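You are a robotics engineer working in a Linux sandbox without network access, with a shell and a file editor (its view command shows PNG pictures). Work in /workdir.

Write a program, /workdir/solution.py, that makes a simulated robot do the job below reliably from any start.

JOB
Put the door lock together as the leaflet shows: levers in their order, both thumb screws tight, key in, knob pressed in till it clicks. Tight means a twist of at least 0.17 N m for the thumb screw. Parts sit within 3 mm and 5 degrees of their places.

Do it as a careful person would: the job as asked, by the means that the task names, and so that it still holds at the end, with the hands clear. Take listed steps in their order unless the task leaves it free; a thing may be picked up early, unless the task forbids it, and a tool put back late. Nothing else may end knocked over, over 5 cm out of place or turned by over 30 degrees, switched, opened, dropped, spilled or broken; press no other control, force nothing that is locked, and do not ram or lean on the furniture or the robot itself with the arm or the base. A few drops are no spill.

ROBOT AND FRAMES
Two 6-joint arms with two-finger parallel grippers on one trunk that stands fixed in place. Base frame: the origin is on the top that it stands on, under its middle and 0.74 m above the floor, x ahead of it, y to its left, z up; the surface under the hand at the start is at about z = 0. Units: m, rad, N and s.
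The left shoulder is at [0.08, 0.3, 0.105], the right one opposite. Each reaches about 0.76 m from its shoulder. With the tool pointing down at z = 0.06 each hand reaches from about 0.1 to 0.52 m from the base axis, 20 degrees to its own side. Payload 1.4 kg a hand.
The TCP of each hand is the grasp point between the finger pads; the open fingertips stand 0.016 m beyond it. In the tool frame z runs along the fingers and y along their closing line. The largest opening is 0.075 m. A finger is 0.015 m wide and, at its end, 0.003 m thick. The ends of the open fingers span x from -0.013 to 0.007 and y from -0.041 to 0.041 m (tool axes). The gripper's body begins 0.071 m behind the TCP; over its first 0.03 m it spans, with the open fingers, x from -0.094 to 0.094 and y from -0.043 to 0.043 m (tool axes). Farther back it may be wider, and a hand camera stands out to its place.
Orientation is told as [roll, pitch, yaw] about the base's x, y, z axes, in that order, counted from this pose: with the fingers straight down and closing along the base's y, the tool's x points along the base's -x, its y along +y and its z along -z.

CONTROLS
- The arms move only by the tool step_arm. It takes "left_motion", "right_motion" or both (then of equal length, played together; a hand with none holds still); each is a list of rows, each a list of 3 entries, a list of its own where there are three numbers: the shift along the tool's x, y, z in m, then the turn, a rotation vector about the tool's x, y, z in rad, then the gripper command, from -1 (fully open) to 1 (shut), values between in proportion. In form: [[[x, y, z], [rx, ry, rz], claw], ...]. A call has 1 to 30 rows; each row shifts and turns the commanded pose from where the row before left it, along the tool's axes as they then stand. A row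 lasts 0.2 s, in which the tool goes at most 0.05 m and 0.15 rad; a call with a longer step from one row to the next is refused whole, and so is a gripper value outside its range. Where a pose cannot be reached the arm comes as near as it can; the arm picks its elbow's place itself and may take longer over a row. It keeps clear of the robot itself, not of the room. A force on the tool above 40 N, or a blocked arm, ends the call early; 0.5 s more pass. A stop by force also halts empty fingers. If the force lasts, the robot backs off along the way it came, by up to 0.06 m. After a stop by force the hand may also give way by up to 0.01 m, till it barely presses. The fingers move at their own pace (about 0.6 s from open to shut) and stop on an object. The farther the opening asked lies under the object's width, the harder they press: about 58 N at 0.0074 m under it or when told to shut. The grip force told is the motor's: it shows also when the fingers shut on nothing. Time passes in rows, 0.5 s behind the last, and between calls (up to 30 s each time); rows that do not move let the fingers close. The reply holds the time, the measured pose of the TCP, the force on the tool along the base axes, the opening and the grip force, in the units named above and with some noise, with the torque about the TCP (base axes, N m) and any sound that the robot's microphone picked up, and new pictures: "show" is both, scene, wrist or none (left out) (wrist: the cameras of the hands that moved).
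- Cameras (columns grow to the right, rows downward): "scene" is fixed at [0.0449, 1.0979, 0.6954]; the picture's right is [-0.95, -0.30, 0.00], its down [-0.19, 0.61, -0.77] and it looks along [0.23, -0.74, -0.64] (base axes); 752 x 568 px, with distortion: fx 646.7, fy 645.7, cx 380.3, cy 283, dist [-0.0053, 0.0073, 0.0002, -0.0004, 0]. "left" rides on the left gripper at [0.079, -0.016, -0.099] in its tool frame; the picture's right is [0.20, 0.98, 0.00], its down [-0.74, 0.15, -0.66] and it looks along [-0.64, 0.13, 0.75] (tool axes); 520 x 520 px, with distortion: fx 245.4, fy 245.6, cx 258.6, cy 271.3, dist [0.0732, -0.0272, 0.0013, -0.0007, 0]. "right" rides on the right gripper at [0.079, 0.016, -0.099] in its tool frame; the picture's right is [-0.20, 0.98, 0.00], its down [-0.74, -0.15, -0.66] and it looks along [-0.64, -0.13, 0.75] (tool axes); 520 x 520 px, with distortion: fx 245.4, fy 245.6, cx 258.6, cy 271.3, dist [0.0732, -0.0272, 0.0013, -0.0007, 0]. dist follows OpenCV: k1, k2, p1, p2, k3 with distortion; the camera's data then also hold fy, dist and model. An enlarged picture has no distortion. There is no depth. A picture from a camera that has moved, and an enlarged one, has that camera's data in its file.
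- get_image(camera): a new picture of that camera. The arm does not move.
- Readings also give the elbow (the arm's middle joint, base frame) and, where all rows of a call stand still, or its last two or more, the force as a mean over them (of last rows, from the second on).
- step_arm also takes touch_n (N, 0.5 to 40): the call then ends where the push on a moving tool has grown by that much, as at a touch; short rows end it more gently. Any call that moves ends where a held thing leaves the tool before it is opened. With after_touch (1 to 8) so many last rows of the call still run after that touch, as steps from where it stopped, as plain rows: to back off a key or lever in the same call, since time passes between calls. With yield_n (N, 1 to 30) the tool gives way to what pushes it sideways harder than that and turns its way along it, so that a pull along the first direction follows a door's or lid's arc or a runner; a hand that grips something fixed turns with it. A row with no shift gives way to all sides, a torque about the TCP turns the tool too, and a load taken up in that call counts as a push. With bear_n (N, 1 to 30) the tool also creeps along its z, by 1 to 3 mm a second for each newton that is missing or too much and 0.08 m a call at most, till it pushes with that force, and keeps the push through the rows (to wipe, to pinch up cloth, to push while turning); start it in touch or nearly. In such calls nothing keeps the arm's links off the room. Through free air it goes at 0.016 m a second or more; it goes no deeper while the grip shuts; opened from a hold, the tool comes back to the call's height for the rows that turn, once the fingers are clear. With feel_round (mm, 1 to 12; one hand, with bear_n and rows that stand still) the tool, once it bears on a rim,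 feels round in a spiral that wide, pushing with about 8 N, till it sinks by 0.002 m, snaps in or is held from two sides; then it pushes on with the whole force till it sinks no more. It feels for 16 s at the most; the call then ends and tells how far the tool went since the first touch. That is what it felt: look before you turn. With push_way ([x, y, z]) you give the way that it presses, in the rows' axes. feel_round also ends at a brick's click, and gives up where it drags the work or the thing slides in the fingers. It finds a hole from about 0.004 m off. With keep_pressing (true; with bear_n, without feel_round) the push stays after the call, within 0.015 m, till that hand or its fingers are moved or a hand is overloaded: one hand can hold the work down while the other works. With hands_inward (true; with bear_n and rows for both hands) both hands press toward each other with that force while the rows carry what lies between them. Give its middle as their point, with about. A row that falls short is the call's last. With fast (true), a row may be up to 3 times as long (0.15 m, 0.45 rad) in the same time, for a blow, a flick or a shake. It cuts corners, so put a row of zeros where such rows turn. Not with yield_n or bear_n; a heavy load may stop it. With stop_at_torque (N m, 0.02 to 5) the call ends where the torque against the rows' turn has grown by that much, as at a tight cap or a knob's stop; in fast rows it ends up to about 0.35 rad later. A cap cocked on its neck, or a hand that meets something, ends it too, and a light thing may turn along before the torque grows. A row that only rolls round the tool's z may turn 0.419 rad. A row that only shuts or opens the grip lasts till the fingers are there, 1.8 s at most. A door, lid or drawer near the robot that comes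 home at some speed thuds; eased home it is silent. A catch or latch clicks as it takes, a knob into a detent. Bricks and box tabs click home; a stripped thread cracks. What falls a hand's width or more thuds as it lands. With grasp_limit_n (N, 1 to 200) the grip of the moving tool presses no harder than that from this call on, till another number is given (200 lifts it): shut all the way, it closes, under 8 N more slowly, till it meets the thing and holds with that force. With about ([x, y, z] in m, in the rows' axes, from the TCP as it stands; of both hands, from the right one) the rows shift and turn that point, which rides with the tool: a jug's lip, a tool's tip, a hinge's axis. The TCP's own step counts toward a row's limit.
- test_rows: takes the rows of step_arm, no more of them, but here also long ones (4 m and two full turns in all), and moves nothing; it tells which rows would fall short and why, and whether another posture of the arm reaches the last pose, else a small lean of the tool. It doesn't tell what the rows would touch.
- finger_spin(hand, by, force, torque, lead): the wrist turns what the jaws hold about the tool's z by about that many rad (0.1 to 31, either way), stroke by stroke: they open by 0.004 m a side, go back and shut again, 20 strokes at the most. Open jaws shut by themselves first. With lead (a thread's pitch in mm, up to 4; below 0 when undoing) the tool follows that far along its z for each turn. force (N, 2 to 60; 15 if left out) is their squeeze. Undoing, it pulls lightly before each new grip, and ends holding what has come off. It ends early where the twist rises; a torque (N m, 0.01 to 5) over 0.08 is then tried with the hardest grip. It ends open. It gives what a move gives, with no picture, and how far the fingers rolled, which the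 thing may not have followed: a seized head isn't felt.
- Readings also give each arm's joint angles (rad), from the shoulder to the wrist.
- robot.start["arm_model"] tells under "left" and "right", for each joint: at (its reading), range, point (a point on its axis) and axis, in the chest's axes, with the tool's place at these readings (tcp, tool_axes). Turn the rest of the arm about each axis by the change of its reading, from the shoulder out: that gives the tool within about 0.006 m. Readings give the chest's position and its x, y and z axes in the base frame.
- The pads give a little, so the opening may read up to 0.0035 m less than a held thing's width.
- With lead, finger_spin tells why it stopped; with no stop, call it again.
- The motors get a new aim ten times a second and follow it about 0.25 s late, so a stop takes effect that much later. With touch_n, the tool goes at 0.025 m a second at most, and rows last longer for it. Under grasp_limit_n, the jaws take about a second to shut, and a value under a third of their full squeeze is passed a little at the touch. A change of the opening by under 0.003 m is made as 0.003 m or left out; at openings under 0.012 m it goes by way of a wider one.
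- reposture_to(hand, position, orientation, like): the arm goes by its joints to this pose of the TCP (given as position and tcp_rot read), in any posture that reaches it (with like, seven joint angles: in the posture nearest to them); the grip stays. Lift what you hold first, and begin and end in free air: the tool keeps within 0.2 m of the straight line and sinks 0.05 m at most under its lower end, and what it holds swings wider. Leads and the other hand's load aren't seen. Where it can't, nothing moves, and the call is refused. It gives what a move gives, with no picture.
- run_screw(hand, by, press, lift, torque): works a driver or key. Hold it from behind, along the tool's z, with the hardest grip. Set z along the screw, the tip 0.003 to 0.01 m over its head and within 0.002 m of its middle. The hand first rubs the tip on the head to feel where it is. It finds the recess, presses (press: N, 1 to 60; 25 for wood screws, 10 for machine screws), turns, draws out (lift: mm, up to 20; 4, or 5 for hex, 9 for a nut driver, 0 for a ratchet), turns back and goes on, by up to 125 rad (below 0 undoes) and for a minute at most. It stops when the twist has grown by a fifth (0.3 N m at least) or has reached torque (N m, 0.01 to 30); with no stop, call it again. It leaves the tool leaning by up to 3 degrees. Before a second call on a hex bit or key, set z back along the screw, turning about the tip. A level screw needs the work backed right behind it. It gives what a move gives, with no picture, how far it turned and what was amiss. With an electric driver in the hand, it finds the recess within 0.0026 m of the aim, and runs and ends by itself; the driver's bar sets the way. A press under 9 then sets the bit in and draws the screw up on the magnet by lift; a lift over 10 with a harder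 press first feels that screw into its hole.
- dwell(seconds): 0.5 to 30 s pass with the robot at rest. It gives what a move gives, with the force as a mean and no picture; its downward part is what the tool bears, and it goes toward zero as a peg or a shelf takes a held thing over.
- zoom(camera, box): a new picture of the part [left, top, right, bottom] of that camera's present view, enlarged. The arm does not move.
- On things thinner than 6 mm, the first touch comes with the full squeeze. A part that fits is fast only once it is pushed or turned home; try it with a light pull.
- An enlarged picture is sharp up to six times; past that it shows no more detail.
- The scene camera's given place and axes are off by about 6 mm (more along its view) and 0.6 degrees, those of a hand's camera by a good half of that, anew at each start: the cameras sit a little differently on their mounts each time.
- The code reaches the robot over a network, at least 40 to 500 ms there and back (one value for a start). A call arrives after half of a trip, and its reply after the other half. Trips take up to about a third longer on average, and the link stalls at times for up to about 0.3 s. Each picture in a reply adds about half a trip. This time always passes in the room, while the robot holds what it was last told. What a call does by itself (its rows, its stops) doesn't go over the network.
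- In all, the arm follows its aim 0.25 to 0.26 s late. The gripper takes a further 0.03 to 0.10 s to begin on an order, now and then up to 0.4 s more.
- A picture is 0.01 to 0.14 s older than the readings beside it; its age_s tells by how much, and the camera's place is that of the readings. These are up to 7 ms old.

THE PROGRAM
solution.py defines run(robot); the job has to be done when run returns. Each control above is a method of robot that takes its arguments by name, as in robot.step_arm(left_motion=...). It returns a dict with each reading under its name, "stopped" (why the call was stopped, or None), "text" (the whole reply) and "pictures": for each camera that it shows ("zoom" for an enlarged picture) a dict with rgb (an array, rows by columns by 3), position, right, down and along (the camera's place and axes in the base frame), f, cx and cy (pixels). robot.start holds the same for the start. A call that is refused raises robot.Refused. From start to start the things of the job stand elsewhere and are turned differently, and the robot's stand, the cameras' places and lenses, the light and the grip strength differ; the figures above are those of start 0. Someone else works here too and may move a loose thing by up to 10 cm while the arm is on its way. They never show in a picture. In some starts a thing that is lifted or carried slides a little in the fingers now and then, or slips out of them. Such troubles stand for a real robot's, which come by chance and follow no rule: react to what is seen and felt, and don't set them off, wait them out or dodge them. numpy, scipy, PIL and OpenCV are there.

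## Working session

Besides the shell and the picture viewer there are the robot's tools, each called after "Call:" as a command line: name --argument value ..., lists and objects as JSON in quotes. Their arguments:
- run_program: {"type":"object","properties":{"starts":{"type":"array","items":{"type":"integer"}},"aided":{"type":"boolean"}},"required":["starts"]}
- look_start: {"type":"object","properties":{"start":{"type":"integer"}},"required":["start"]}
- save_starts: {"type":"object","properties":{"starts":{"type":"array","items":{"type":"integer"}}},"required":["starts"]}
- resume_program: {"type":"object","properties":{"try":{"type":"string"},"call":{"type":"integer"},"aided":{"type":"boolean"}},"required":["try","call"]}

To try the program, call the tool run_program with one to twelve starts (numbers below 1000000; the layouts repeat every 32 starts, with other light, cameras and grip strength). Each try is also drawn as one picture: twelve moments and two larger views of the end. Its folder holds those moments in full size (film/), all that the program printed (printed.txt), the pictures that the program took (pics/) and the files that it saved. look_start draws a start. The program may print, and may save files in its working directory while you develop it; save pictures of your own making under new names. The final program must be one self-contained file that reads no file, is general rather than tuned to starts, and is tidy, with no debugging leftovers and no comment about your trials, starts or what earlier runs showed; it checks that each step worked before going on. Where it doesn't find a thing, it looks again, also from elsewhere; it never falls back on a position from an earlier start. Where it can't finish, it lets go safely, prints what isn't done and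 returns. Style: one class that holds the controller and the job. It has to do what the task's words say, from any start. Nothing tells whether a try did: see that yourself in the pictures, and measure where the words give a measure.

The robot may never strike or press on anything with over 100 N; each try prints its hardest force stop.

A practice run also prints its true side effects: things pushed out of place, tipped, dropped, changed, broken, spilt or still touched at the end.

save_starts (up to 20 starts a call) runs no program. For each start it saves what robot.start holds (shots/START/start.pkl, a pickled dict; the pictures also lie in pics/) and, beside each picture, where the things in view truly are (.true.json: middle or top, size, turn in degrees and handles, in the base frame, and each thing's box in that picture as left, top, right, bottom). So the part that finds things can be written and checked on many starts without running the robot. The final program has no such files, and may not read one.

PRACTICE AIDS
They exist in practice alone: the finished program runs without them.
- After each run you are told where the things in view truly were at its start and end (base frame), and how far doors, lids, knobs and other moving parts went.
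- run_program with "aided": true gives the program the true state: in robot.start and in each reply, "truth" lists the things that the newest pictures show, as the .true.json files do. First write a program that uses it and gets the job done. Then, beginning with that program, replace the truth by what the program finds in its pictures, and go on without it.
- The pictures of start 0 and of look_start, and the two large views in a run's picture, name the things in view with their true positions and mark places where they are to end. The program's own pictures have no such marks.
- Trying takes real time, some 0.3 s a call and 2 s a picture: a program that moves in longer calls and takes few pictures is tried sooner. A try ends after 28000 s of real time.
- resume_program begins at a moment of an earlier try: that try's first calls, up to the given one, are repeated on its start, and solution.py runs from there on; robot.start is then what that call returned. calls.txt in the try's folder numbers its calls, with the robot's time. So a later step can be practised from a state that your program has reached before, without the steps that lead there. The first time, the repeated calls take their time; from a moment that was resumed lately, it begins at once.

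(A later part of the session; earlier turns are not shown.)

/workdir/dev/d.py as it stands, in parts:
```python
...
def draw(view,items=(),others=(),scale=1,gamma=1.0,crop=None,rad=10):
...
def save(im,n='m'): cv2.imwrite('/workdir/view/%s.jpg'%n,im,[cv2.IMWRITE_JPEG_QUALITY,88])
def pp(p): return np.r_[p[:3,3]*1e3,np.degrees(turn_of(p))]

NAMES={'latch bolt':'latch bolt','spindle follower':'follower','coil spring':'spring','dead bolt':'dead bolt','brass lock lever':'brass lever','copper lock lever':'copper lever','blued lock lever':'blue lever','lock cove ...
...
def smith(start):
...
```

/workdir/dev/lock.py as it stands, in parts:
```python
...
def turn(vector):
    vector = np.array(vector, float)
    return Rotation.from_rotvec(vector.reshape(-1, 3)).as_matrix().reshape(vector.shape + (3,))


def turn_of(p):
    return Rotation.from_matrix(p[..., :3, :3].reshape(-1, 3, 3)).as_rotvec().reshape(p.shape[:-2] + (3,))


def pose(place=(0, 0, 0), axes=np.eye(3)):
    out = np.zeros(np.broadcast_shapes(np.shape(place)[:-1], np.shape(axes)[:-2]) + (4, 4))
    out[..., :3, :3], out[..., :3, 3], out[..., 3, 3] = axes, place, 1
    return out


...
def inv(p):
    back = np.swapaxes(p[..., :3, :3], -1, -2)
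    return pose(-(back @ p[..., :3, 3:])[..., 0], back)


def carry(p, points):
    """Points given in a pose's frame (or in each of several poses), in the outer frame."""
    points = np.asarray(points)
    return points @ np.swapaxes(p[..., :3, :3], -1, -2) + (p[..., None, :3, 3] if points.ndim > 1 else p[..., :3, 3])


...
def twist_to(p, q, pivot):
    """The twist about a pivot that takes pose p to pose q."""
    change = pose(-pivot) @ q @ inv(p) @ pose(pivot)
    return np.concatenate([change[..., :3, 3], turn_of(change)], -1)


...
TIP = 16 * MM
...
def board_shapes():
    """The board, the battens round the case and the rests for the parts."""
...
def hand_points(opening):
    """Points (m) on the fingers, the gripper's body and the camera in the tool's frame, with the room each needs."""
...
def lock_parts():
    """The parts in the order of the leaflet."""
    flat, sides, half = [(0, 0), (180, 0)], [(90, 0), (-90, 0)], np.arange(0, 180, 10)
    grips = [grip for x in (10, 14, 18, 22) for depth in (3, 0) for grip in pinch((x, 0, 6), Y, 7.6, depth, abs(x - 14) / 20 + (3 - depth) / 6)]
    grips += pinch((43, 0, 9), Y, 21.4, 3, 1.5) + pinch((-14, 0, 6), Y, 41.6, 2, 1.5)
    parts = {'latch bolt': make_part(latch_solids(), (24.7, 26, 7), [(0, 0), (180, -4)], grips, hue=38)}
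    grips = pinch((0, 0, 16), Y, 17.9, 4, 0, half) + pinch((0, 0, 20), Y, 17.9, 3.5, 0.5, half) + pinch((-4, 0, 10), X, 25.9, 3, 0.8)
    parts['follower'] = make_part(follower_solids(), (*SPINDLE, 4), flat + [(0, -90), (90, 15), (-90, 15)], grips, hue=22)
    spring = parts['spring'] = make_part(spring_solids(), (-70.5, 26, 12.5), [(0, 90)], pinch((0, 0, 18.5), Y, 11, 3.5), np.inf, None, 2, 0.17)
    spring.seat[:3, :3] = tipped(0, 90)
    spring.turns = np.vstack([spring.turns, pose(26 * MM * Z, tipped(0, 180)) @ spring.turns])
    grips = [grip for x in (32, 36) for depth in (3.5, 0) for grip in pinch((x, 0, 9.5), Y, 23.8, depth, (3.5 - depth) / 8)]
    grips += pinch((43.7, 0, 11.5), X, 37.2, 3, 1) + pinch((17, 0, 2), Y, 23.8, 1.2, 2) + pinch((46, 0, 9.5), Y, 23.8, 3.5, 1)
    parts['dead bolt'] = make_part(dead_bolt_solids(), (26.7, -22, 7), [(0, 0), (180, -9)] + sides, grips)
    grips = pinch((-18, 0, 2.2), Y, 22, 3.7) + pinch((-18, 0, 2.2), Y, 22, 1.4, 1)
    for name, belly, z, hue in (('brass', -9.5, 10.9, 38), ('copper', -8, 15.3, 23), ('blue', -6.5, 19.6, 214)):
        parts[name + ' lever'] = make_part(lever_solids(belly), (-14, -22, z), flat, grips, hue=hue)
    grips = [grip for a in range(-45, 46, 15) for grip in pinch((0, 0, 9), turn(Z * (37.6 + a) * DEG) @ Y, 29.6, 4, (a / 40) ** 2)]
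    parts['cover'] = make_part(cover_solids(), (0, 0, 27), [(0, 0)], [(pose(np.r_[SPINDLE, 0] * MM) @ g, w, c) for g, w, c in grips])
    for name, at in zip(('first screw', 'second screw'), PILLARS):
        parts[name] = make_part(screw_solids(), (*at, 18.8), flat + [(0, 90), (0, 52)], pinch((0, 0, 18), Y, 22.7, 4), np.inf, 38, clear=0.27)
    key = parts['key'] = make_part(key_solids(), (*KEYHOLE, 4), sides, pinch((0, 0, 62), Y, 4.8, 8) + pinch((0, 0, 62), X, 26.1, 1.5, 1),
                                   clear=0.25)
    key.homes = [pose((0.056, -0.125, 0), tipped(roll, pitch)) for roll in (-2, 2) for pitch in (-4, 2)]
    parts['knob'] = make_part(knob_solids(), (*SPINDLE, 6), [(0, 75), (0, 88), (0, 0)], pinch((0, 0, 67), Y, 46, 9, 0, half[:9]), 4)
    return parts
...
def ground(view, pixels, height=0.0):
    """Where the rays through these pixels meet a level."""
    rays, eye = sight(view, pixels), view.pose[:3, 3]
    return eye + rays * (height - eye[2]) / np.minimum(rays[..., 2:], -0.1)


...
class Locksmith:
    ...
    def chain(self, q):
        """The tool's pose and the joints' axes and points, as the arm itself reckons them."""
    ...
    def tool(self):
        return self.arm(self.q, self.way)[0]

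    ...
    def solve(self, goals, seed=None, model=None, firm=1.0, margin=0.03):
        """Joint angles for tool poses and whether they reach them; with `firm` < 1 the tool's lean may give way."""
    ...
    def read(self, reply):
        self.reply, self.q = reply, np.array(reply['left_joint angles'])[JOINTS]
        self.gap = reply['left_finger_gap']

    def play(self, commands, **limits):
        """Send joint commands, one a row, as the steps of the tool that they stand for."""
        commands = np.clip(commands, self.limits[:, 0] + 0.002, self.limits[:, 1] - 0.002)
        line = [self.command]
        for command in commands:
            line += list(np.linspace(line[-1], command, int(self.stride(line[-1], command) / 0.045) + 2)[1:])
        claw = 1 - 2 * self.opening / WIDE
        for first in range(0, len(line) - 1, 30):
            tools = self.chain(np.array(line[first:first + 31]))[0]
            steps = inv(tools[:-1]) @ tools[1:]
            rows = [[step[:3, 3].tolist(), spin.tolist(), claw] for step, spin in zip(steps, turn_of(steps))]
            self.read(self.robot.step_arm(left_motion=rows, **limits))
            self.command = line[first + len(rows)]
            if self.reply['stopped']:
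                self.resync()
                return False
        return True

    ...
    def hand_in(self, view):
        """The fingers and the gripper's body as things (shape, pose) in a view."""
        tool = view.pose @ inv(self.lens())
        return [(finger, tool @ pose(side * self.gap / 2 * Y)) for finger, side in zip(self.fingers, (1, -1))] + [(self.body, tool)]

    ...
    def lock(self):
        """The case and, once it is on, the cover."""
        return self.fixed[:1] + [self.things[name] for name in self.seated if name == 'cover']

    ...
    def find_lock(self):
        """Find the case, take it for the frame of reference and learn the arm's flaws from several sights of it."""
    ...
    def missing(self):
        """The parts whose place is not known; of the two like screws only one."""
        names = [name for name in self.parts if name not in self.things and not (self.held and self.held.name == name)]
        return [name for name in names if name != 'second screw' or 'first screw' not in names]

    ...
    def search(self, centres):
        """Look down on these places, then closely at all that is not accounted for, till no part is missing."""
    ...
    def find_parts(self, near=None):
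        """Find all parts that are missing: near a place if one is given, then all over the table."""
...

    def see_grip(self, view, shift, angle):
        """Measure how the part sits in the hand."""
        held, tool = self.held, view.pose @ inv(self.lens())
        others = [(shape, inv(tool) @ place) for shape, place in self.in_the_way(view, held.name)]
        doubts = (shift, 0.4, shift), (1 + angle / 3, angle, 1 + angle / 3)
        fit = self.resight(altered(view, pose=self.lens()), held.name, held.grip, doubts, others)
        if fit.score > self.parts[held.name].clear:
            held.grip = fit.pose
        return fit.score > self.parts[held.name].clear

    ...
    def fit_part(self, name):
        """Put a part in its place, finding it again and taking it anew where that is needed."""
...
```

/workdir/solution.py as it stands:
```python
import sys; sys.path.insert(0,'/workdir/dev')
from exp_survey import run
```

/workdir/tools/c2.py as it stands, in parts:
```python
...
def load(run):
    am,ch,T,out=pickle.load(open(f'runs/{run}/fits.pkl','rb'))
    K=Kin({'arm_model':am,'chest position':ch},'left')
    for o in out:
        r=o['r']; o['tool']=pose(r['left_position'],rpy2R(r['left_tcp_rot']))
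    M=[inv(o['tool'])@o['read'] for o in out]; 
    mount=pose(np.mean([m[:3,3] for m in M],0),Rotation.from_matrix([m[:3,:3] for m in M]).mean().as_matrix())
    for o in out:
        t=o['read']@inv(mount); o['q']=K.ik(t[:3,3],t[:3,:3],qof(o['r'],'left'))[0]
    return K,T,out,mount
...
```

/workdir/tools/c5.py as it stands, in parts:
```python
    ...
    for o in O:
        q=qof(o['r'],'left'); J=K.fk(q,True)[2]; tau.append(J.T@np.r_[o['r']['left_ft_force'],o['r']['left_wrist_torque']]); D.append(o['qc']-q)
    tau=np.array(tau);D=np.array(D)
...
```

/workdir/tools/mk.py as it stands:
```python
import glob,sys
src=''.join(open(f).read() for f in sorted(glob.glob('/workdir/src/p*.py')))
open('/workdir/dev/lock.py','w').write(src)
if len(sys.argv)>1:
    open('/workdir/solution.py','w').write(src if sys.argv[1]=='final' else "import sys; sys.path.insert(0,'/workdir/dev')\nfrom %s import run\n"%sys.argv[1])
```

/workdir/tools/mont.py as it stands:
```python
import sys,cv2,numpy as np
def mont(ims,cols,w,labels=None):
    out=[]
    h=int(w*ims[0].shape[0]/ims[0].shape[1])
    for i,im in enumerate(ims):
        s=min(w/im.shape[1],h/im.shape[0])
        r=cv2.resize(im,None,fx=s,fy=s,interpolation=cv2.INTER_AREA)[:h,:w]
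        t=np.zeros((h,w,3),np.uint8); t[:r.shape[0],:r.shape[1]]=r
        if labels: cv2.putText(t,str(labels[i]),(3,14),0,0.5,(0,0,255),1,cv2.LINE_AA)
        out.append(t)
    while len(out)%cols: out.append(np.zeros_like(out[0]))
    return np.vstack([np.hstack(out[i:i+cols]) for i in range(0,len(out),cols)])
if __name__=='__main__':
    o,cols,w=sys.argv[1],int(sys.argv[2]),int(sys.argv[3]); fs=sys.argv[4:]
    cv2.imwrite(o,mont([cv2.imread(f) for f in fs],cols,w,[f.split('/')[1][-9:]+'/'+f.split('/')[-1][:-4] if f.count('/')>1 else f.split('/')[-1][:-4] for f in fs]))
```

```bash
cd /workdir && sed -i 's|abs(x - 14) / 20 + (3 - depth) / 6|abs(x - 14) / 20 + (3 - depth) / 3|; s|depth, (3.5 - depth) / 8|depth, (3.5 - depth) / 5|' src/p2_parts.py && cat > dev/harness.py <<'E'
"""logging, overlays and checkpoints round the real class"""
import os,pickle,traceback,time,json,functools
import lock as L
from lock import *
from d import draw,pp,NAMES
np.set_printoptions(precision=1,suppress=True,linewidth=250)
class Rob:
    def __init__(s,robot,log): s.r=robot; s.start=robot.start; s.n=0; s.log=log; s.Refused=robot.Refused; s.truth={}; s.t=0; s.quiet=False
    def __getattr__(s,name):
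        f=getattr(s.r,name)
        def call(**k):
            s.n+=1; r=f(**k); s.last=r
            for t in r.get('truth',[]): s.truth[t['name']]=t
            if 'time' in r: s.t=r['time']
            if name not in('zoom','test_rows'):
                extra=[l for l in r['text'].split('\n') if not l.startswith(('left_','right_','time','chest'))]
                kk={a:b for a,b in k.items() if a!='left_motion'}
                line='   [%d] %s %s %s z%.1f F%s gap%.1f g%.0f %s %s'%(s.n,name[:4],len(k.get('left_motion',[])),kk or '',r['left_position'][2]*1e3,np.array(r['left_ft_force']),r['left_finger_gap']*1e3,r['left_grasp_force'],'STOP '+r['stopped'] if r['stopped'] else '',' '.join(extra)[:300])
                s.log(line)
            return r
        return call
class Dev(Locksmith):
    def log(s,*a):
        with open('log.txt','a') as f: print(*a,file=f)
    def ov(s,view,items,tag,others=None):
        os.makedirs('ov',exist_ok=True)
        cv2.imwrite('ov/%04d_%s.jpg'%(s.robot.n,tag.replace(' ','_')),draw(view,items,s.hand_in(view) if others is None else others,scale=2,gamma=.7,rad=14),[1,85])
    def keep(s,tag):
        d={k:v for k,v in vars(s).items() if k not in('robot','parts','fingers','case','body','things','fixed','reply','held','v')}
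        d['things']={n:p for n,(_,p) in s.things.items()}; d['n']=s.robot.n; d['start']={k:v for k,v in s.robot.start.items()}
        d['held']=s.held and {k:v for k,v in vars(s.held).items() if k!='shape'}
        pickle.dump(d,open('ck_%s.pkl'%tag.replace(' ','_'),'wb')); s.log('== checkpoint',tag,'call',s.robot.n,'t %.0f'%s.robot.t,'real %.0f'%(time.time()-s.t0))
    @classmethod
    def make(c,robot,ck=None):
        s=c.__new__(c); R=Rob(robot,s.log)
        if ck:
            d=pickle.load(open(ck,'rb')); now=robot.start; R.start=d.pop('start'); R.n=d.pop('n')
        s.__init__(R)
        if ck:
            vars(s).update(d); s.things={n:(s.parts[n].shape,p) for n,p in d['things'].items()}
            s.held=d['held'] and NS(shape=s.parts[d['held']['name']].shape,**d['held'])
            s.fixed=[(b,np.eye(4)) for b in [s.case]+board_shapes()]
            if 'left_joint angles' in now: s.read(now)
        s.t0=time.time(); return s
    def look(s,*a): s.v=super().look(*a); return s.v
    def examine(s,spot,span):
        b=set(s.things); t=time.time(); super().examine(spot,span); s.log('examine',spot[:2]*1e3,'%.0f'%(span*1e3),'->',[(n,pp(s.things[n][1]).round()) for n in set(s.things)-b],'%.0fs'%(time.time()-t))
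    def identify(s,views,spot,names):
        F=super().identify(views,spot,names); seen=[]
        for f in F:
            if f.name not in [a for a,_ in seen]: seen.append((f.name,round(float(f.merit),2)))
        s.log('  id',s.robot.n,seen[:3])
        for k,v in enumerate(views): s.ov(v,[(s.parts[F[0].name].shape,F[0].pose)] if F else [],'id%d'%k)
        return F
    def plan(s,name):
        t=time.time(); P=super().plan(name); g=P.goal@P.grip
        s.log('PLAN',name,'final' if P.final else 'STAGE','tip',carry(P.grip,TIP*Z)*1e3,'w %.1f+%.0f'%(P.width*1e3,P.slack*1e3),'pick lean %.0f goal lean %.0f'%tuple(np.degrees(np.arccos(-np.array([P.tool[2,2],g[2,2]]).clip(-1,1)))),'goal',pp(P.goal),'%.0fs'%(time.time()-t)); return P
    def resight(s,view,name,expected,prior,others):
        f=super().resight(view,name,expected,prior,others); sh=s.parts[name].shape; d=twist_to(expected,f.pose,carry(expected,sh.middle))
        who=traceback.extract_stack()[-2].name
        s.log('  %s %d %s score %.2f n %d'%(who,s.robot.n,name,f.score,f.count),d[:3]*1e3,np.degrees(d[3:]))
        if who!='see_grip' or prior[0][0]>1: s.ov(view,[(sh,f.pose)],who,others)
        return f
    def watch(s):
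        l=s.local; p=super().watch(); h=s.held; P=s.parts[h.name]; g=getattr(s,'goal',P.seat); d=twist_to(g,p,carry(g,P.shape.middle))
        s.log('  WATCH %d off'%s.robot.n,d[:3]*1e3,np.degrees(d[3:]),'lock moved',twist_to(l,s.local,p[:3,3])[:3]*1e3,'bias',s.bias*1e3)
        s.ov(s.v,[(h.shape,p)]+s.lock(),'watch'); return p
    def insert(s,goal):
        s.goal=goal; r=super().insert(goal); s.log('INSERT ->',r); return r
    def sits(s,name):
        r=super().sits(name); P=s.parts[name]; d=twist_to(P.seat,s.things[name][1],carry(P.seat,P.shape.middle)); s.log('SITS',name,r,d[:3]*1e3,np.degrees(d[3:])); return r
    def take(s,plan):
        r=super().take(plan); s.log('TAKE ->',r,'gap %.1f'%(s.gap*1e3)); return r
    def trim(s,*a): s.log('  trim'); return super().trim(*a)
    def anchor(s,view,*a):
        p=view.pose; r=super().anchor(view,*a); s.log('  anchor',s.robot.n,r,twist_to(p,view.pose,ground(view,(260,260)))[:3]*1e3); return r
E
cat > dev/exp.py <<'E'
from harness import *
def run(robot):
    cfg=json.load(open('/workdir/dev/cfg.json')); s=Dev.make(robot,cfg.get('ck'))
    try:
        if not cfg.get('ck'):
            s.find_lock(); s.keep('lock'); print('found',s.find_parts(),s.missing()); s.keep('found')
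        for name in cfg['parts']:
            s.fit_part(name); s.keep(name)
    except Exception: print(traceback.format_exc()[-700:])
    print(s.seated,s.robot.n,time.time()-s.t0)
E
sed -i "s/for _ in range(8):\n            if name/XX/" src/p6_work.py; echo '{"parts":[]}' > dev/cfg.json; python tools/mk.py exp; cd dev && python -c "import exp"
```

```text
(no output)
```

Call:
run_program --starts '[4]'

```text
start 4: the program ran to its end; ended at 537 s after 180 calls; force stops 0; side effects: none; picture: runs/017_start4/film.png
truly, at the start (base frame, m): latch bolt middle [0.435, 0.495, 0.022], turned -90.0 degrees; spindle follower middle [0.521, 0.138, 0.01], turned 81.0 degrees; coil spring middle [0.424, 0.629, 0.018], turned -120.0 degrees; dead bolt middle [0.203, 0.6, 0.022], turned 12.0 degrees; brass lock lever middle [0.31, 0.064, 0.023], turned -90.0 degrees; copper lock lever middle [0.2, 0.064, 0.023], turned -90.0 degrees; blued lock lever middle [0.255, 0.064, 0.023], turned -90.0 degrees; lock cover middle [0.425, 0.035, 0.03], turned -90.0 degrees; door key middle [0.205, 0.198, 0.05], turned -90.0 degrees; thumb screw middle [0.265, 0.47, 0.025], turned -74.0 degrees; door knob middle [0.302, 0.555, 0.027], turned -92.0 degrees; lock case middle [0.33, 0.25, 0.026], turned -90.0 degrees; lock parts board middle [0.33, 0.25, 0.026], turned -90.0 degrees; striped cloth middle [0.626, -0.116, 0.026], its own corners [[0.558, -0.107, 0.001], [0.621, -0.235, 0.001], [0.604, -0.209, 0.057], [0.653, 0.046, 0.001]], 18% lying open; door lock leaflet middle [0.607, 0.544, 0.133], turned -89.0 degrees
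truly, at the end (base frame, m): latch bolt middle [0.435, 0.495, 0.022], turned -90.0 degrees; spindle follower middle [0.521, 0.138, 0.01], turned 81.0 degrees; coil spring middle [0.424, 0.629, 0.018], turned -120.0 degrees; dead bolt middle [0.203, 0.6, 0.022], turned 12.0 degrees; brass lock lever middle [0.31, 0.064, 0.023], turned -90.0 degrees; copper lock lever middle [0.2, 0.064, 0.023], turned -90.0 degrees; blued lock lever middle [0.255, 0.064, 0.023], turned -90.0 degrees; lock cover middle [0.425, 0.035, 0.03], turned -90.0 degrees; door key middle [0.205, 0.198, 0.05], turned -90.0 degrees; thumb screw middle [0.265, 0.47, 0.025], turned -74.0 degrees; thumb screw middle [0.105, 0.122, 0.013], turned 122.0 degrees; door knob middle [0.302, 0.555, 0.027], turned -92.0 degrees; striped cloth middle [0.626, -0.116, 0.026], its own corners [[0.558, -0.107, 0.001], [0.621, -0.235, 0.001], [0.604, -0.209, 0.057], [0.653, 0.046, 0.001]], 18% lying open; lock case middle [0.33, 0.25, 0.026], turned -90.0 degrees; lock parts board middle [0.33, 0.25, 0.026], turned -90.0 degrees
found True []
[] 180 554.8263466358185
```

```bash
cd /workdir && grep -v '^   \[' runs/017_start4/log.txt | grep -v anchor | cut -c1-170; grep anchor runs/017_start4/log.txt | grep -c True;  grep anchor runs/017_start4/log.txt | grep -c False
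```

```text
== checkpoint lock call 12 t 32 real 27
  id 32 [('dead bolt', 0.53), ('brass lever', 0.1)]
examine [-352.2 -125.9] 140 -> [('dead bolt', array([-350., -127.,   -1.,   -0.,    1.,  102.]))] 16s
  id 36 [('knob', 0.43), ('first screw', 0.18)]
examine [-326.  -44.] 59 -> [('knob', array([-266.,  -29.,    5., -107.,    2.,  143.]))] 18s
  id 40 [('first screw', 0.46)]
examine [-225.   -66.8] 46 -> [('first screw', array([-220.,  -65.,    0.,    0.,   -0.,  -16.]))] 16s
  id 45 [('latch bolt', 0.52), ('brass lever', 0.08), ('follower', 0.08)]
examine [-246.7  101.7] 162 -> [('latch bolt', array([-246.,  106.,    1.,    0.,   -1.,    0.]))] 21s
  id 50 [('spring', 0.23), ('follower', 0.1), ('second screw', 0.07)]
examine [-380.5   93.1] 36 -> [('spring', array([-389.,  101.,    6.,   24.,   85.,  -23.]))] 17s
  id 55 [('blue lever', 0.1), ('brass lever', 0.07), ('copper lever', 0.06)]
examine [-365.1   15.4] 34 -> [] 16s
  id 59 [('brass lever', 0.3), ('blue lever', 0.16), ('copper lever', 0.16)]
examine [-573.5  -10.8] 224 -> [] 13s
  id 63 [('copper lever', 0.22), ('brass lever', 0.14), ('blue lever', 0.11)]
examine [-597.6 -209.7] 345 -> [] 15s
  id 67 [('blue lever', 0.16), ('copper lever', 0.08), ('brass lever', 0.08)]
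examine [-470.1 -460. ] 313 -> [] 12s
  id 71 [('brass lever', 0.18), ('copper lever', 0.17), ('blue lever', 0.17)]
examine [-235.8 -426.8] 204 -> [] 15s
  id 75 [('brass lever', 0.09), ('copper lever', 0.06), ('blue lever', 0.06)]
examine [-124.  -273.3] 111 -> [] 18s
  id 79 [('brass lever', 0.09), ('copper lever', 0.08), ('blue lever', 0.07)]
examine [-117.4 -245.7] 60 -> [] 17s
  id 83 [('key', 0.24), ('second screw', 0.07), ('follower', 0.03)]
examine [  51.6 -126.7] 54 -> [] 16s
  id 87 [('blue lever', 0.49), ('copper lever', 0.3), ('brass lever', 0.29)]
examine [149.6 -76.2] 47 -> [('blue lever', array([187., -75.,   9.,   0.,  -0.,   0.]))] 16s
  id 91 [('brass lever', 0.46), ('copper lever', 0.31)]
examine [157.9 -22.2] 64 -> [('brass lever', array([186., -20.,   9.,  -0.,   0.,   0.]))] 16s
  id 95 [('key', 0.23), ('copper lever', 0.14), ('follower', 0.11)]
examine [147.2  64.2] 51 -> [] 16s
  id 100 [('cover', 0.55), ('copper lever', 0.19), ('key', 0.14)]
examine [182.9  95. ] 156 -> [('cover', array([214.,  96.,  11.,   0.,   0.,   0.]))] 16s
  id 104 [('copper lever', 0.31), ('second screw', 0.12), ('key', 0.1)]
examine [234.9  24.9] 135 -> [('copper lever', array([223.,  54.,   4.,   4., -42., 175.]))] 14s
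  id 108 [('second screw', 0.14), ('follower', 0.11)]
examine [ 186.3 -130.9] 106 -> [] 13s
  id 112 [('second screw', 0.07), ('follower', 0.06)]
examine [ 140.9 -131. ] 31 -> [] 13s
  id 116 [('second screw', 0.41), ('follower', 0.03)]
examine [ 127.8 -224.4] 39 -> [('second screw', array([ 128., -225.,  -12.,   -0.,    0.,  -19.]))] 12s
  id 120 [('follower', 0.16), ('key', 0.08)]
examine [ 238.2 -310. ] 63 -> [] 10s
  id 124 [('follower', 0.14), ('key', 0.08)]
examine [  31.5 -245.9] 61 -> [] 11s
  id 128 []
examine [106.7 180.6] 51 -> [] 7s
  id 132 [('key', 0.32), ('follower', 0.17)]
  id 132 [('follower', 0.18)]
examine [ -66.2 -127.8] 95 -> [('key', array([  77., -232.,   66.,   55.,  -51.,  -50.]))] 11s
  id 138 [('follower', 0.06)]
examine [-470.1 -412.2] 362 -> [] 15s
  id 142 []
examine [275.2 269.3] 182 -> [] 8s
  id 146 []
examine [ 66.  269.7] 245 -> [] 6s
  id 151 []
examine [ -75. -177.] 104 -> [] 10s
  id 155 []
examine [-63.  -59.9] 47 -> [] 10s
  id 160 []
examine [33.  33.5] 83 -> [] 13s
  id 165 [('follower', 0.27)]
examine [260.4  43.5] 74 -> [] 14s
examine [-347.5  -27.3] 48 -> [] 2s
  id 170 [('follower', 0.2)]
examine [ 29.8 -64.2] 96 -> [] 19s
  id 175 []
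examine [-183.2  -77. ] 77 -> [] 16s
  id 180 [('follower', 0.56)]
examine [  58.2 -150.9] 55 -> [('follower', array([ 116., -227.,   28.,   53.,  -78.,  -26.]))] 16s
== checkpoint found call 180 t 536 real 555
19
64
```

```bash
cd /workdir && python tools/mont.py view/m.jpg 6 270 $(for n in 0059 0063 0067 0075 0083 0095 0104 0108 0120 0128 0132 0180; do ls runs/017_start4/ov/${n}_id*; done)
```

```text
(no output)
```

View /workdir/view/m.jpg

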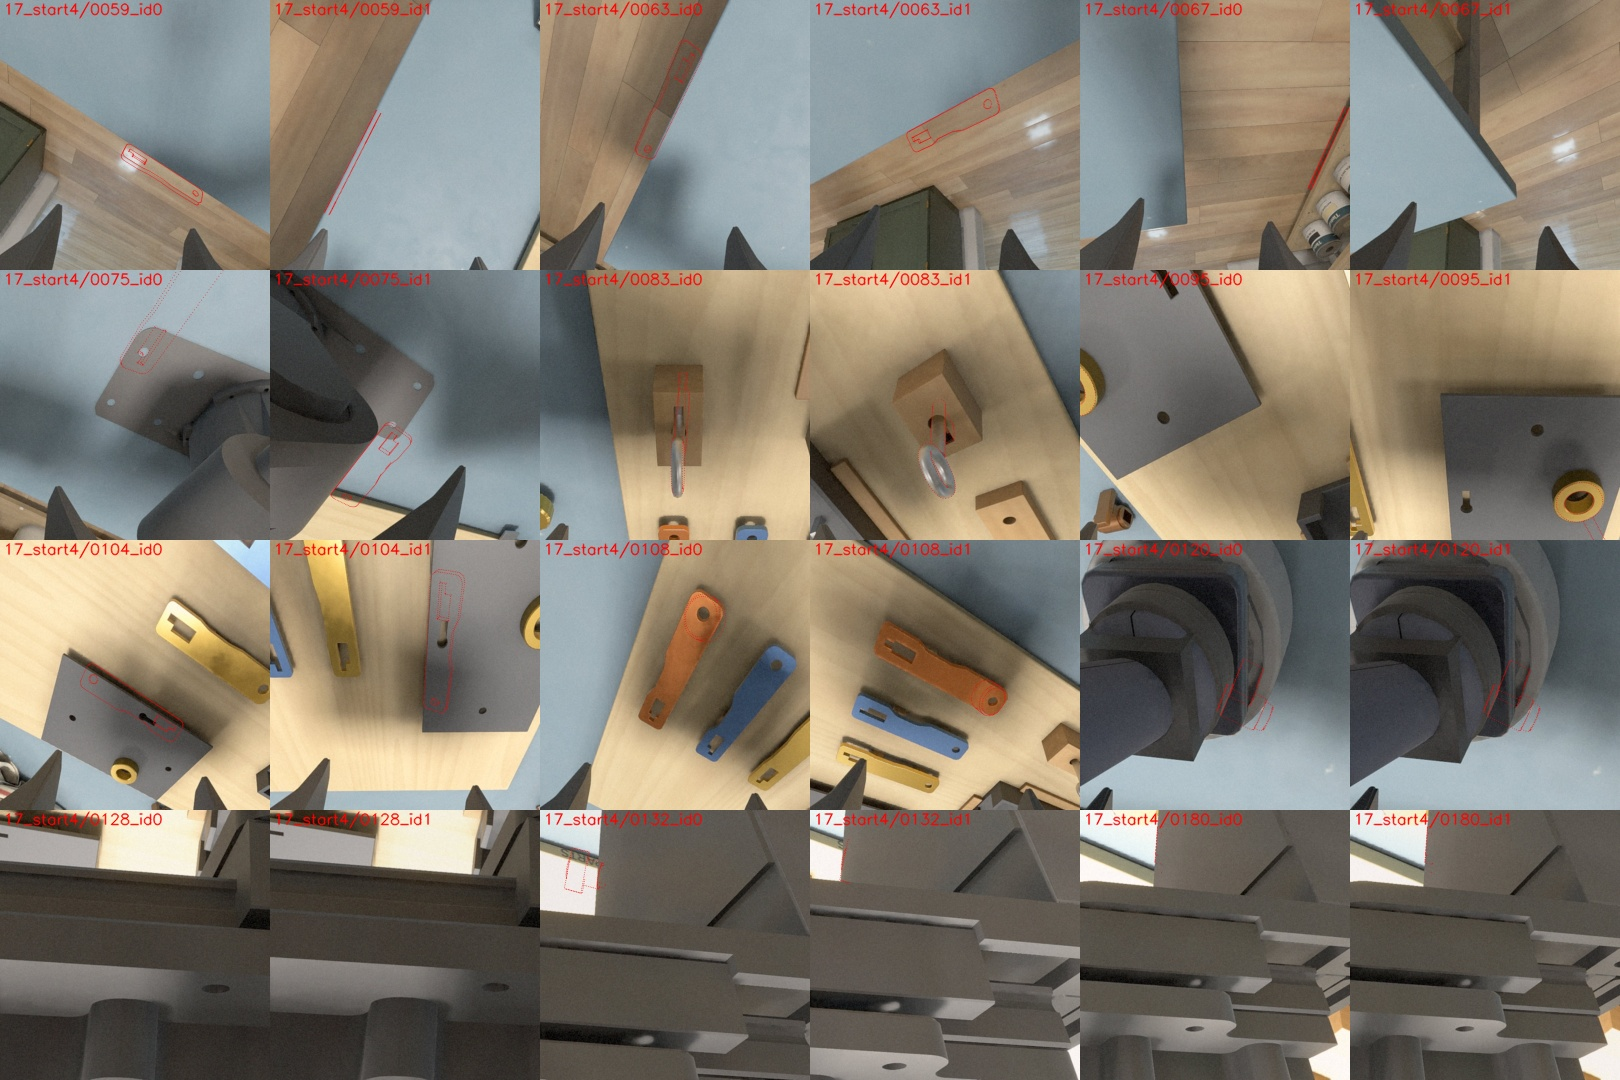

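```bash
cd /workdir && grep -n '^   \[1[123]' runs/017_start4/log.txt | cut -c1-420 | sed -n '3,14p'; python - <<'E'
import pickle,numpy as np
d=pickle.load(open('/workdir/runs/017_start4/ck_found.pkl','rb')); print(d['q'],d['command'],d['bias'],d['stand'])
E
```

```text
149:   [111] step 26  z155.3 F[ 0.  -3.   2.8] gap75.0 g0  left joints allow a turn about the tool's z of: [0.524, -3.84]
153:   [113] step 8  z152.4 F[ 3.  -1.9  2.1] gap75.0 g0  left joints allow a turn about the tool's z of: [1.222, -3.142]
155:   [115] step 18  z157.8 F[ 2.5 -2.8  3. ] gap75.0 g0  left joints allow a turn about the tool's z of: [3.491, -0.873]
159:   [117] step 6  z156.2 F[ 2.1  3.7 -3.2] gap75.0 g0  left joints allow a turn about the tool's z of: [0.0, -0.349]
161:   [119] step 26  z156.2 F[ 0.5  3.3 -2.7] gap75.0 g0  left hand out of reach, approached as far as the arm can: row 2 (row 2: the arm would meet the robot's body; short by 0.002 m and 0.052 rad) left joints allow a turn about the tool's z of: [0.0, -0.524]
165:   [121] step 7  z156.6 F[ 0.   2.6 -2.4] gap75.0 g0  left hand out of reach, approached as far as the arm can: row 1 (row 1: the arm would meet the robot's body; short by 0.006 m and 0.052 rad) left joints allow a turn about the tool's z of: [0.0, -0.524]
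167:   [123] step 28  z156.3 F[ 0.2  3.4 -3.8] gap75.0 g0  left hand out of reach, approached as far as the arm can: row 3 (row 3: the arm would meet the robot's body; short by 0.002 m and 0.105 rad) left joints allow a turn about the tool's z of: [0.0, -0.524]
171:   [125] step 18  z195.9 F[ 0.8  0.1 -2.8] gap75.0 g0  left hand out of reach, approached as far as the arm can: row 7 (row 7: joint 4 at its end (1 is at the shoulder); short by 0.02 m and 0.087 rad) left joints allow a turn about the tool's z of: [4.189, -0.175]
173:   [127] step 21  z196.0 F[ 0.6 -1.1 -1.9] gap75.0 g0  left hand out of reach, approached as far as the arm can: row 1 (row 1: joint 4 at its end (1 is at the shoulder); short by 0.01 m and 0.052 rad) left joints allow a turn about the tool's z of: [4.189, 0.0]
177:   [129] step 17  z231.7 F[ 2.9  2.  -4.1] gap75.0 g0  left hand out of reach, approached as far as the arm can: row 4 (row 4: joint 6 at its end (1 is at the shoulder); short by 0.025 m and 0.052 rad) left joints allow a turn about the tool's z of: [0.349, 0.0]
179:   [131] step 17  z242.7 F[-0.7  4.4 -5.1] gap75.0 g0  left hand out of reach, approached as far as the arm can: row 5 (row 5: the arm would meet the robot's body; short by 0.01 m and 0.017 rad) left joints allow a turn about the tool's z of: [0.175, 0.0]
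184:   [133] step 30  z231.9 F[ 1.3 -3.3  3.4] gap75.0 g0  left hand out of reach, approached as far as the arm can: row 4 (row 4: joint 6 at its end (1 is at the shoulder); short by 0.008 m and 0.017 rad) left joints allow a turn about the tool's z of: [0.349, 0.0]
[ 1.58209448 -0.47838519  2.38558551  0.88110771  1.45885316  1.59685718] [-2.58109  2.05749  0.03691  1.53389  3.10469 -2.05749] [-34.13752517   7.66557478 -12.26012427   5.02919231   4.66200561
 -31.96893177] [[-0.0196927  -0.99980608  0.          0.25847702]
 [ 0.99980608 -0.0196927   0.         -0.32905988]
 [ 0.          0.          1.         -0.012     ]
 [ 0.          0.          0.          1.        ]]
```

View /workdir/runs/017_start4/film.png

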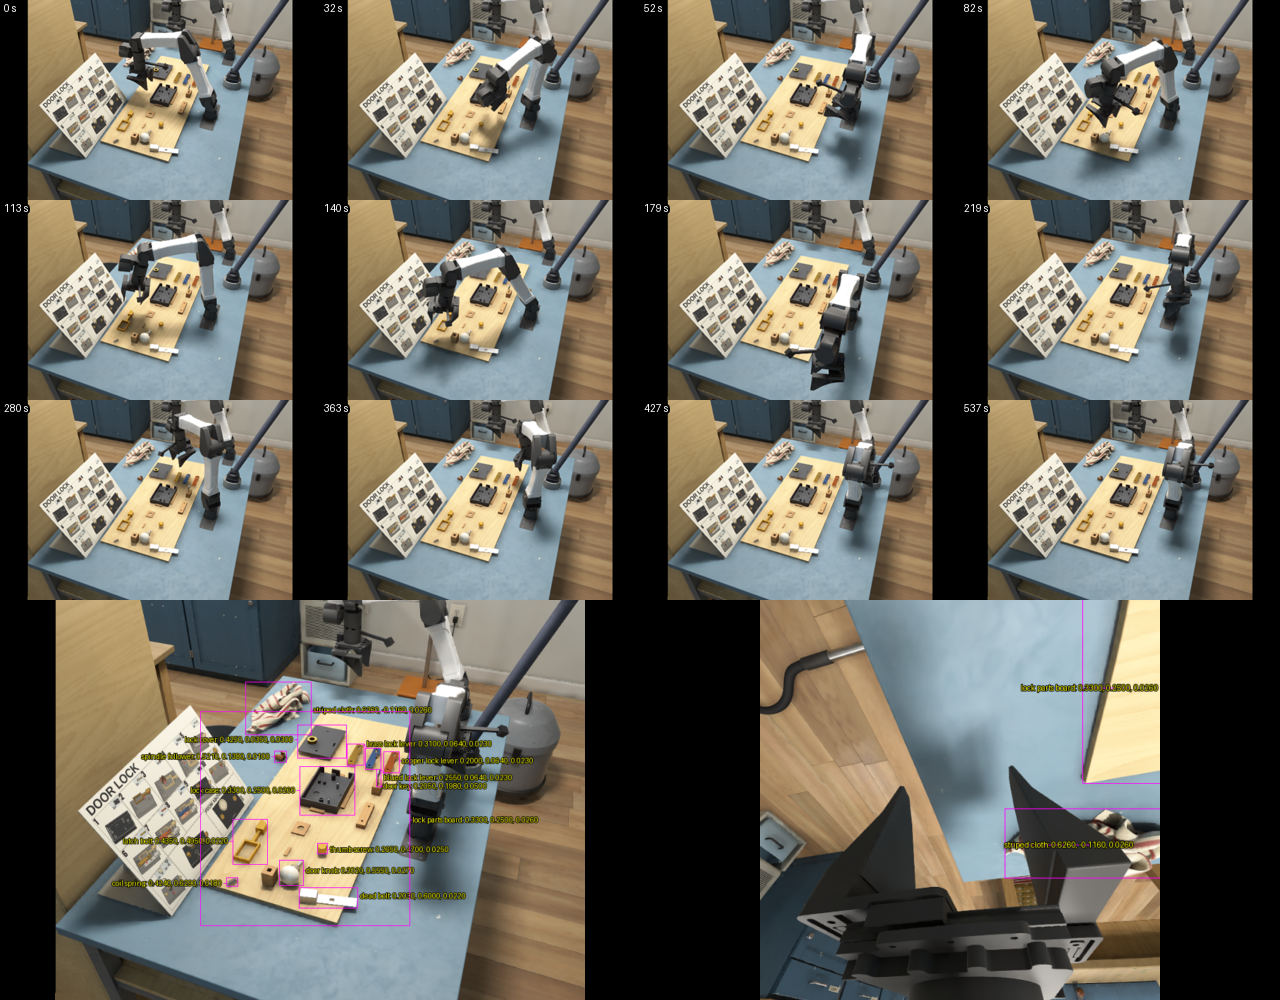

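```bash
cd /workdir && grep 'anchor.*True' runs/017_start4/log.txt | tr -s ' ' | tr '\n' ';'; cat > dev/exp2.py <<'E'
from harness import *
def run(robot):
    s=Locksmith(robot); s.stand=np.eye(4); out=[]; rng=np.random.default_rng(0); T0=s.chain(s.q)[0]; t=time.time()
    N=4000; r=rng.uniform(.05,.3,N); h=rng.uniform(-2,1.6,N); z=rng.uniform(.015,.2,N)**1
    z[::2]=rng.uniform(.015,.06,N//2); r[::3]=rng.uniform(.05,.16,len(r[::3]))
    P=np.c_[.06+r*np.cos(h),.3+r*np.sin(h),z]; lean=rng.normal(size=(N,3))*(.25,.25,0)
    G=pose(P,turn(lean)@turn(np.outer(rng.uniform(-np.pi,np.pi,N),Z))@np.diag([-1,1,-1.]))
    q,ok=s.solve(G,None,s.chain); q=q[ok&(P[:,0]>.02)]
    print(len(q))
    for k,g in enumerate(q[:900]):
        far=g.copy(); far[1:5]=s.q[1:5]
        line=np.vstack([np.linspace(s.q,far,6),np.linspace(far,g,13)[1:]]); T=s.chain(line)[0]; st=inv(T[:-1])@T[1:]
        R=robot.test_rows(left_motion=[[a[:3,3].tolist(),b.tolist(),1.0] for a,b in zip(st,turn_of(st))])
        out.append((line,R['text']))
        if k<2: print(R.keys(),R['text'][:300])
        if time.time()-t>420: break
    pickle.dump(out,open('probe.pkl','wb')); print(len(out),time.time()-t)
E
python tools/mk.py exp2
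```

```text
 anchor 3 True [-0.1 -0.1 0.5]; anchor 6 True [-2.2 -0.2 -0.7]; anchor 8 True [ 0.2 -0.8 3.8]; anchor 10 True [0.6 0.5 0.5]; anchor 12 True [-0.9 0.9 -1.5]; anchor 14 True [-1.8 -0.3 -0.2]; anchor 16 True [ 0.3 -1.2 -0.3]; anchor 18 True [ 1. -0. -0.2]; anchor 20 True [ 0.3 -0.5 1.1]; anchor 22 True [ 1. -1.4 0.6]; anchor 24 True [-0.6 -1.3 -0.2]; anchor 26 True [-0.1 0.2 0.1]; anchor 32 True [ 0.2 1.1 -1.2]; anchor 42 True [-2.2 -1.1 0.6]; anchor 45 True [1.3 1.8 0.8]; anchor 83 True [ 0.8 0.1 -0.1]; anchor 91 True [-1.2 0.4 0.4]; anchor 100 True [ 1.6 -0.6 0.5]; anchor 108 True [ 0.9 1.4 -0.5];
```

Call:
run_program --starts '[4]'

```text
start 4: the program ran to its end; ended at 191 s after 900 calls; force stops 0; side effects: none; picture: runs/018_start4/film.png
truly, at the start (base frame, m): latch bolt middle [0.435, 0.495, 0.022], turned -90.0 degrees; spindle follower middle [0.521, 0.138, 0.01], turned 81.0 degrees; coil spring middle [0.424, 0.629, 0.018], turned -120.0 degrees; dead bolt middle [0.203, 0.6, 0.022], turned 12.0 degrees; brass lock lever middle [0.31, 0.064, 0.023], turned -90.0 degrees; copper lock lever middle [0.2, 0.064, 0.023], turned -90.0 degrees; blued lock lever middle [0.255, 0.064, 0.023], turned -90.0 degrees; lock cover middle [0.425, 0.035, 0.03], turned -90.0 degrees; door key middle [0.205, 0.198, 0.05], turned -90.0 degrees; thumb screw middle [0.265, 0.47, 0.025], turned -74.0 degrees; door knob middle [0.302, 0.555, 0.027], turned -92.0 degrees; lock case middle [0.33, 0.25, 0.026], turned -90.0 degrees; lock parts board middle [0.33, 0.25, 0.026], turned -90.0 degrees; striped cloth middle [0.626, -0.116, 0.026], its own corners [[0.558, -0.107, 0.001], [0.621, -0.235, 0.001], [0.604, -0.209, 0.057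], [0.653, 0.046, 0.001]], 18% lying open; door lock leaflet middle [0.607, 0.544, 0.133], turned -89.0 degrees
truly, at the end (base frame, m): latch bolt middle [0.435, 0.495, 0.022], turned -90.0 degrees; spindle follower middle [0.521, 0.138, 0.01], turned 81.0 degrees; coil spring middle [0.424, 0.629, 0.018], turned -120.0 degrees; dead bolt middle [0.203, 0.6, 0.022], turned 12.0 degrees; brass lock lever middle [0.31, 0.064, 0.023], turned -90.0 degrees; copper lock lever middle [0.2, 0.064, 0.023], turned -90.0 degrees; blued lock lever middle [0.255, 0.064, 0.023], turned -90.0 degrees; lock cover middle [0.425, 0.035, 0.03], turned -90.0 degrees; door key middle [0.205, 0.198, 0.05], turned -90.0 degrees; thumb screw middle [0.265, 0.47, 0.025], turned -74.0 degrees; door knob middle [0.302, 0.555, 0.027], turned -92.0 degrees; lock case middle [0.33, 0.25, 0.026], turned -90.0 degrees; lock parts board middle [0.33, 0.25, 0.026], turned -90.0 degrees; striped cloth middle [0.626, -0.116, 0.026], its own corners [[0.558, -0.107, 0.001], [0.621, -0.235, 0.001], [0.604, -0.209, 0.057], [0.653, 0.046, 0.001]], 18% lying open; door lock leaflet middle [0.607, 0.544, 0.133], turned -89.0 degrees
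2277
dict_keys(['stopped', 'text', 'every row is in reach', 'pictures']) every row is in reach
dict_keys(['stopped', 'text', 'left hand would fall short', 'pictures']) left hand would fall short: row 14, 15, 16, 17 (row 14: the arm would meet the robot's body; short by 0.014 m and 0.017 rad; no clear posture reaches the last pose from here)
900 214.5051076412201
```

```bash
cd /workdir && cat > tools/t_body.py <<'E'
import sys,re; sys.path.insert(0,'/workdir/dev')
from d import *
from collections import Counter
out=pickle.load(open('/workdir/runs/018_start4/probe.pkl','rb')); s=smith(pickle.load(open('/workdir/shots/4/start.pkl','rb'))); s.stand=np.eye(4)
ok=[];bad=[];C=Counter()
for line,t in out:
    m=re.search(r'\(row (\d+): ([^;]*);',t)
    if not m: ok+=list(line[6:]); C['ok']+=1; continue
    k=int(m[1]); C[m[2]]+=1; ok+=list(line[min(6,k):k])
    if 'body' in m[2] or 'itself' in m[2]: bad.append(line[k])
print(C); ok=np.array(ok); bad=np.array(bad); pickle.dump((ok,bad),open('/workdir/view/body.pkl','wb'))
def pts(q):
    T,a,p=s.chain(q); return carry(T,hand_points(.075)[:,:3]),p,T
im=np.full((800,1600,3),255,np.uint8)
H,p,T=pts(ok); H=H.reshape(-1,3)
# free space swept by the hand: top view by height, and radial view round the shoulder
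def put(P,col,r=1):
    for x,y,z in P:
        cv2.circle(im,(int(800+np.hypot(x-.06,y-.3)*2000),int(780-z*2000)),r,col,-1)
put(H[::7],(200,200,200))
for k,(lo,hi) in enumerate([(0,.05),(.05,.1),(.1,.15),(.15,.25)]):
    for x,y,z in H[(H[:,2]>lo)&(H[:,2]<hi)][::3]:
        u,v=int(100+x*800),int(330-y*650*800/650*.8)
        if 0<=u<400 and 0<=v<400: cv2.circle(im,(u+400*(k%2),v+400*(k//2)),1,(160,160,160),-1)
Hb,pb,Tb=pts(bad); r=np.hypot(Hb[...,0]-.06,Hb[...,1]-.3); i=r.argmin(1); N=Hb[np.arange(len(i)),i]; put(N,(0,0,255),2)
save(im); print(len(ok),len(bad),np.percentile(bad,(0,50,100),0))
E
python tools/t_body.py
```

```text
Counter({"the arm would meet the robot's body": 465, 'ok': 435})
8693 465 [[-2.55 -1.03  1.33  0.46  1.11 -2.03]
 [ 0.54 -0.36  2.4   1.29  1.56 -0.1 ]
 [ 2.32  0.44  2.75  1.48  2.14  2.02]]
```

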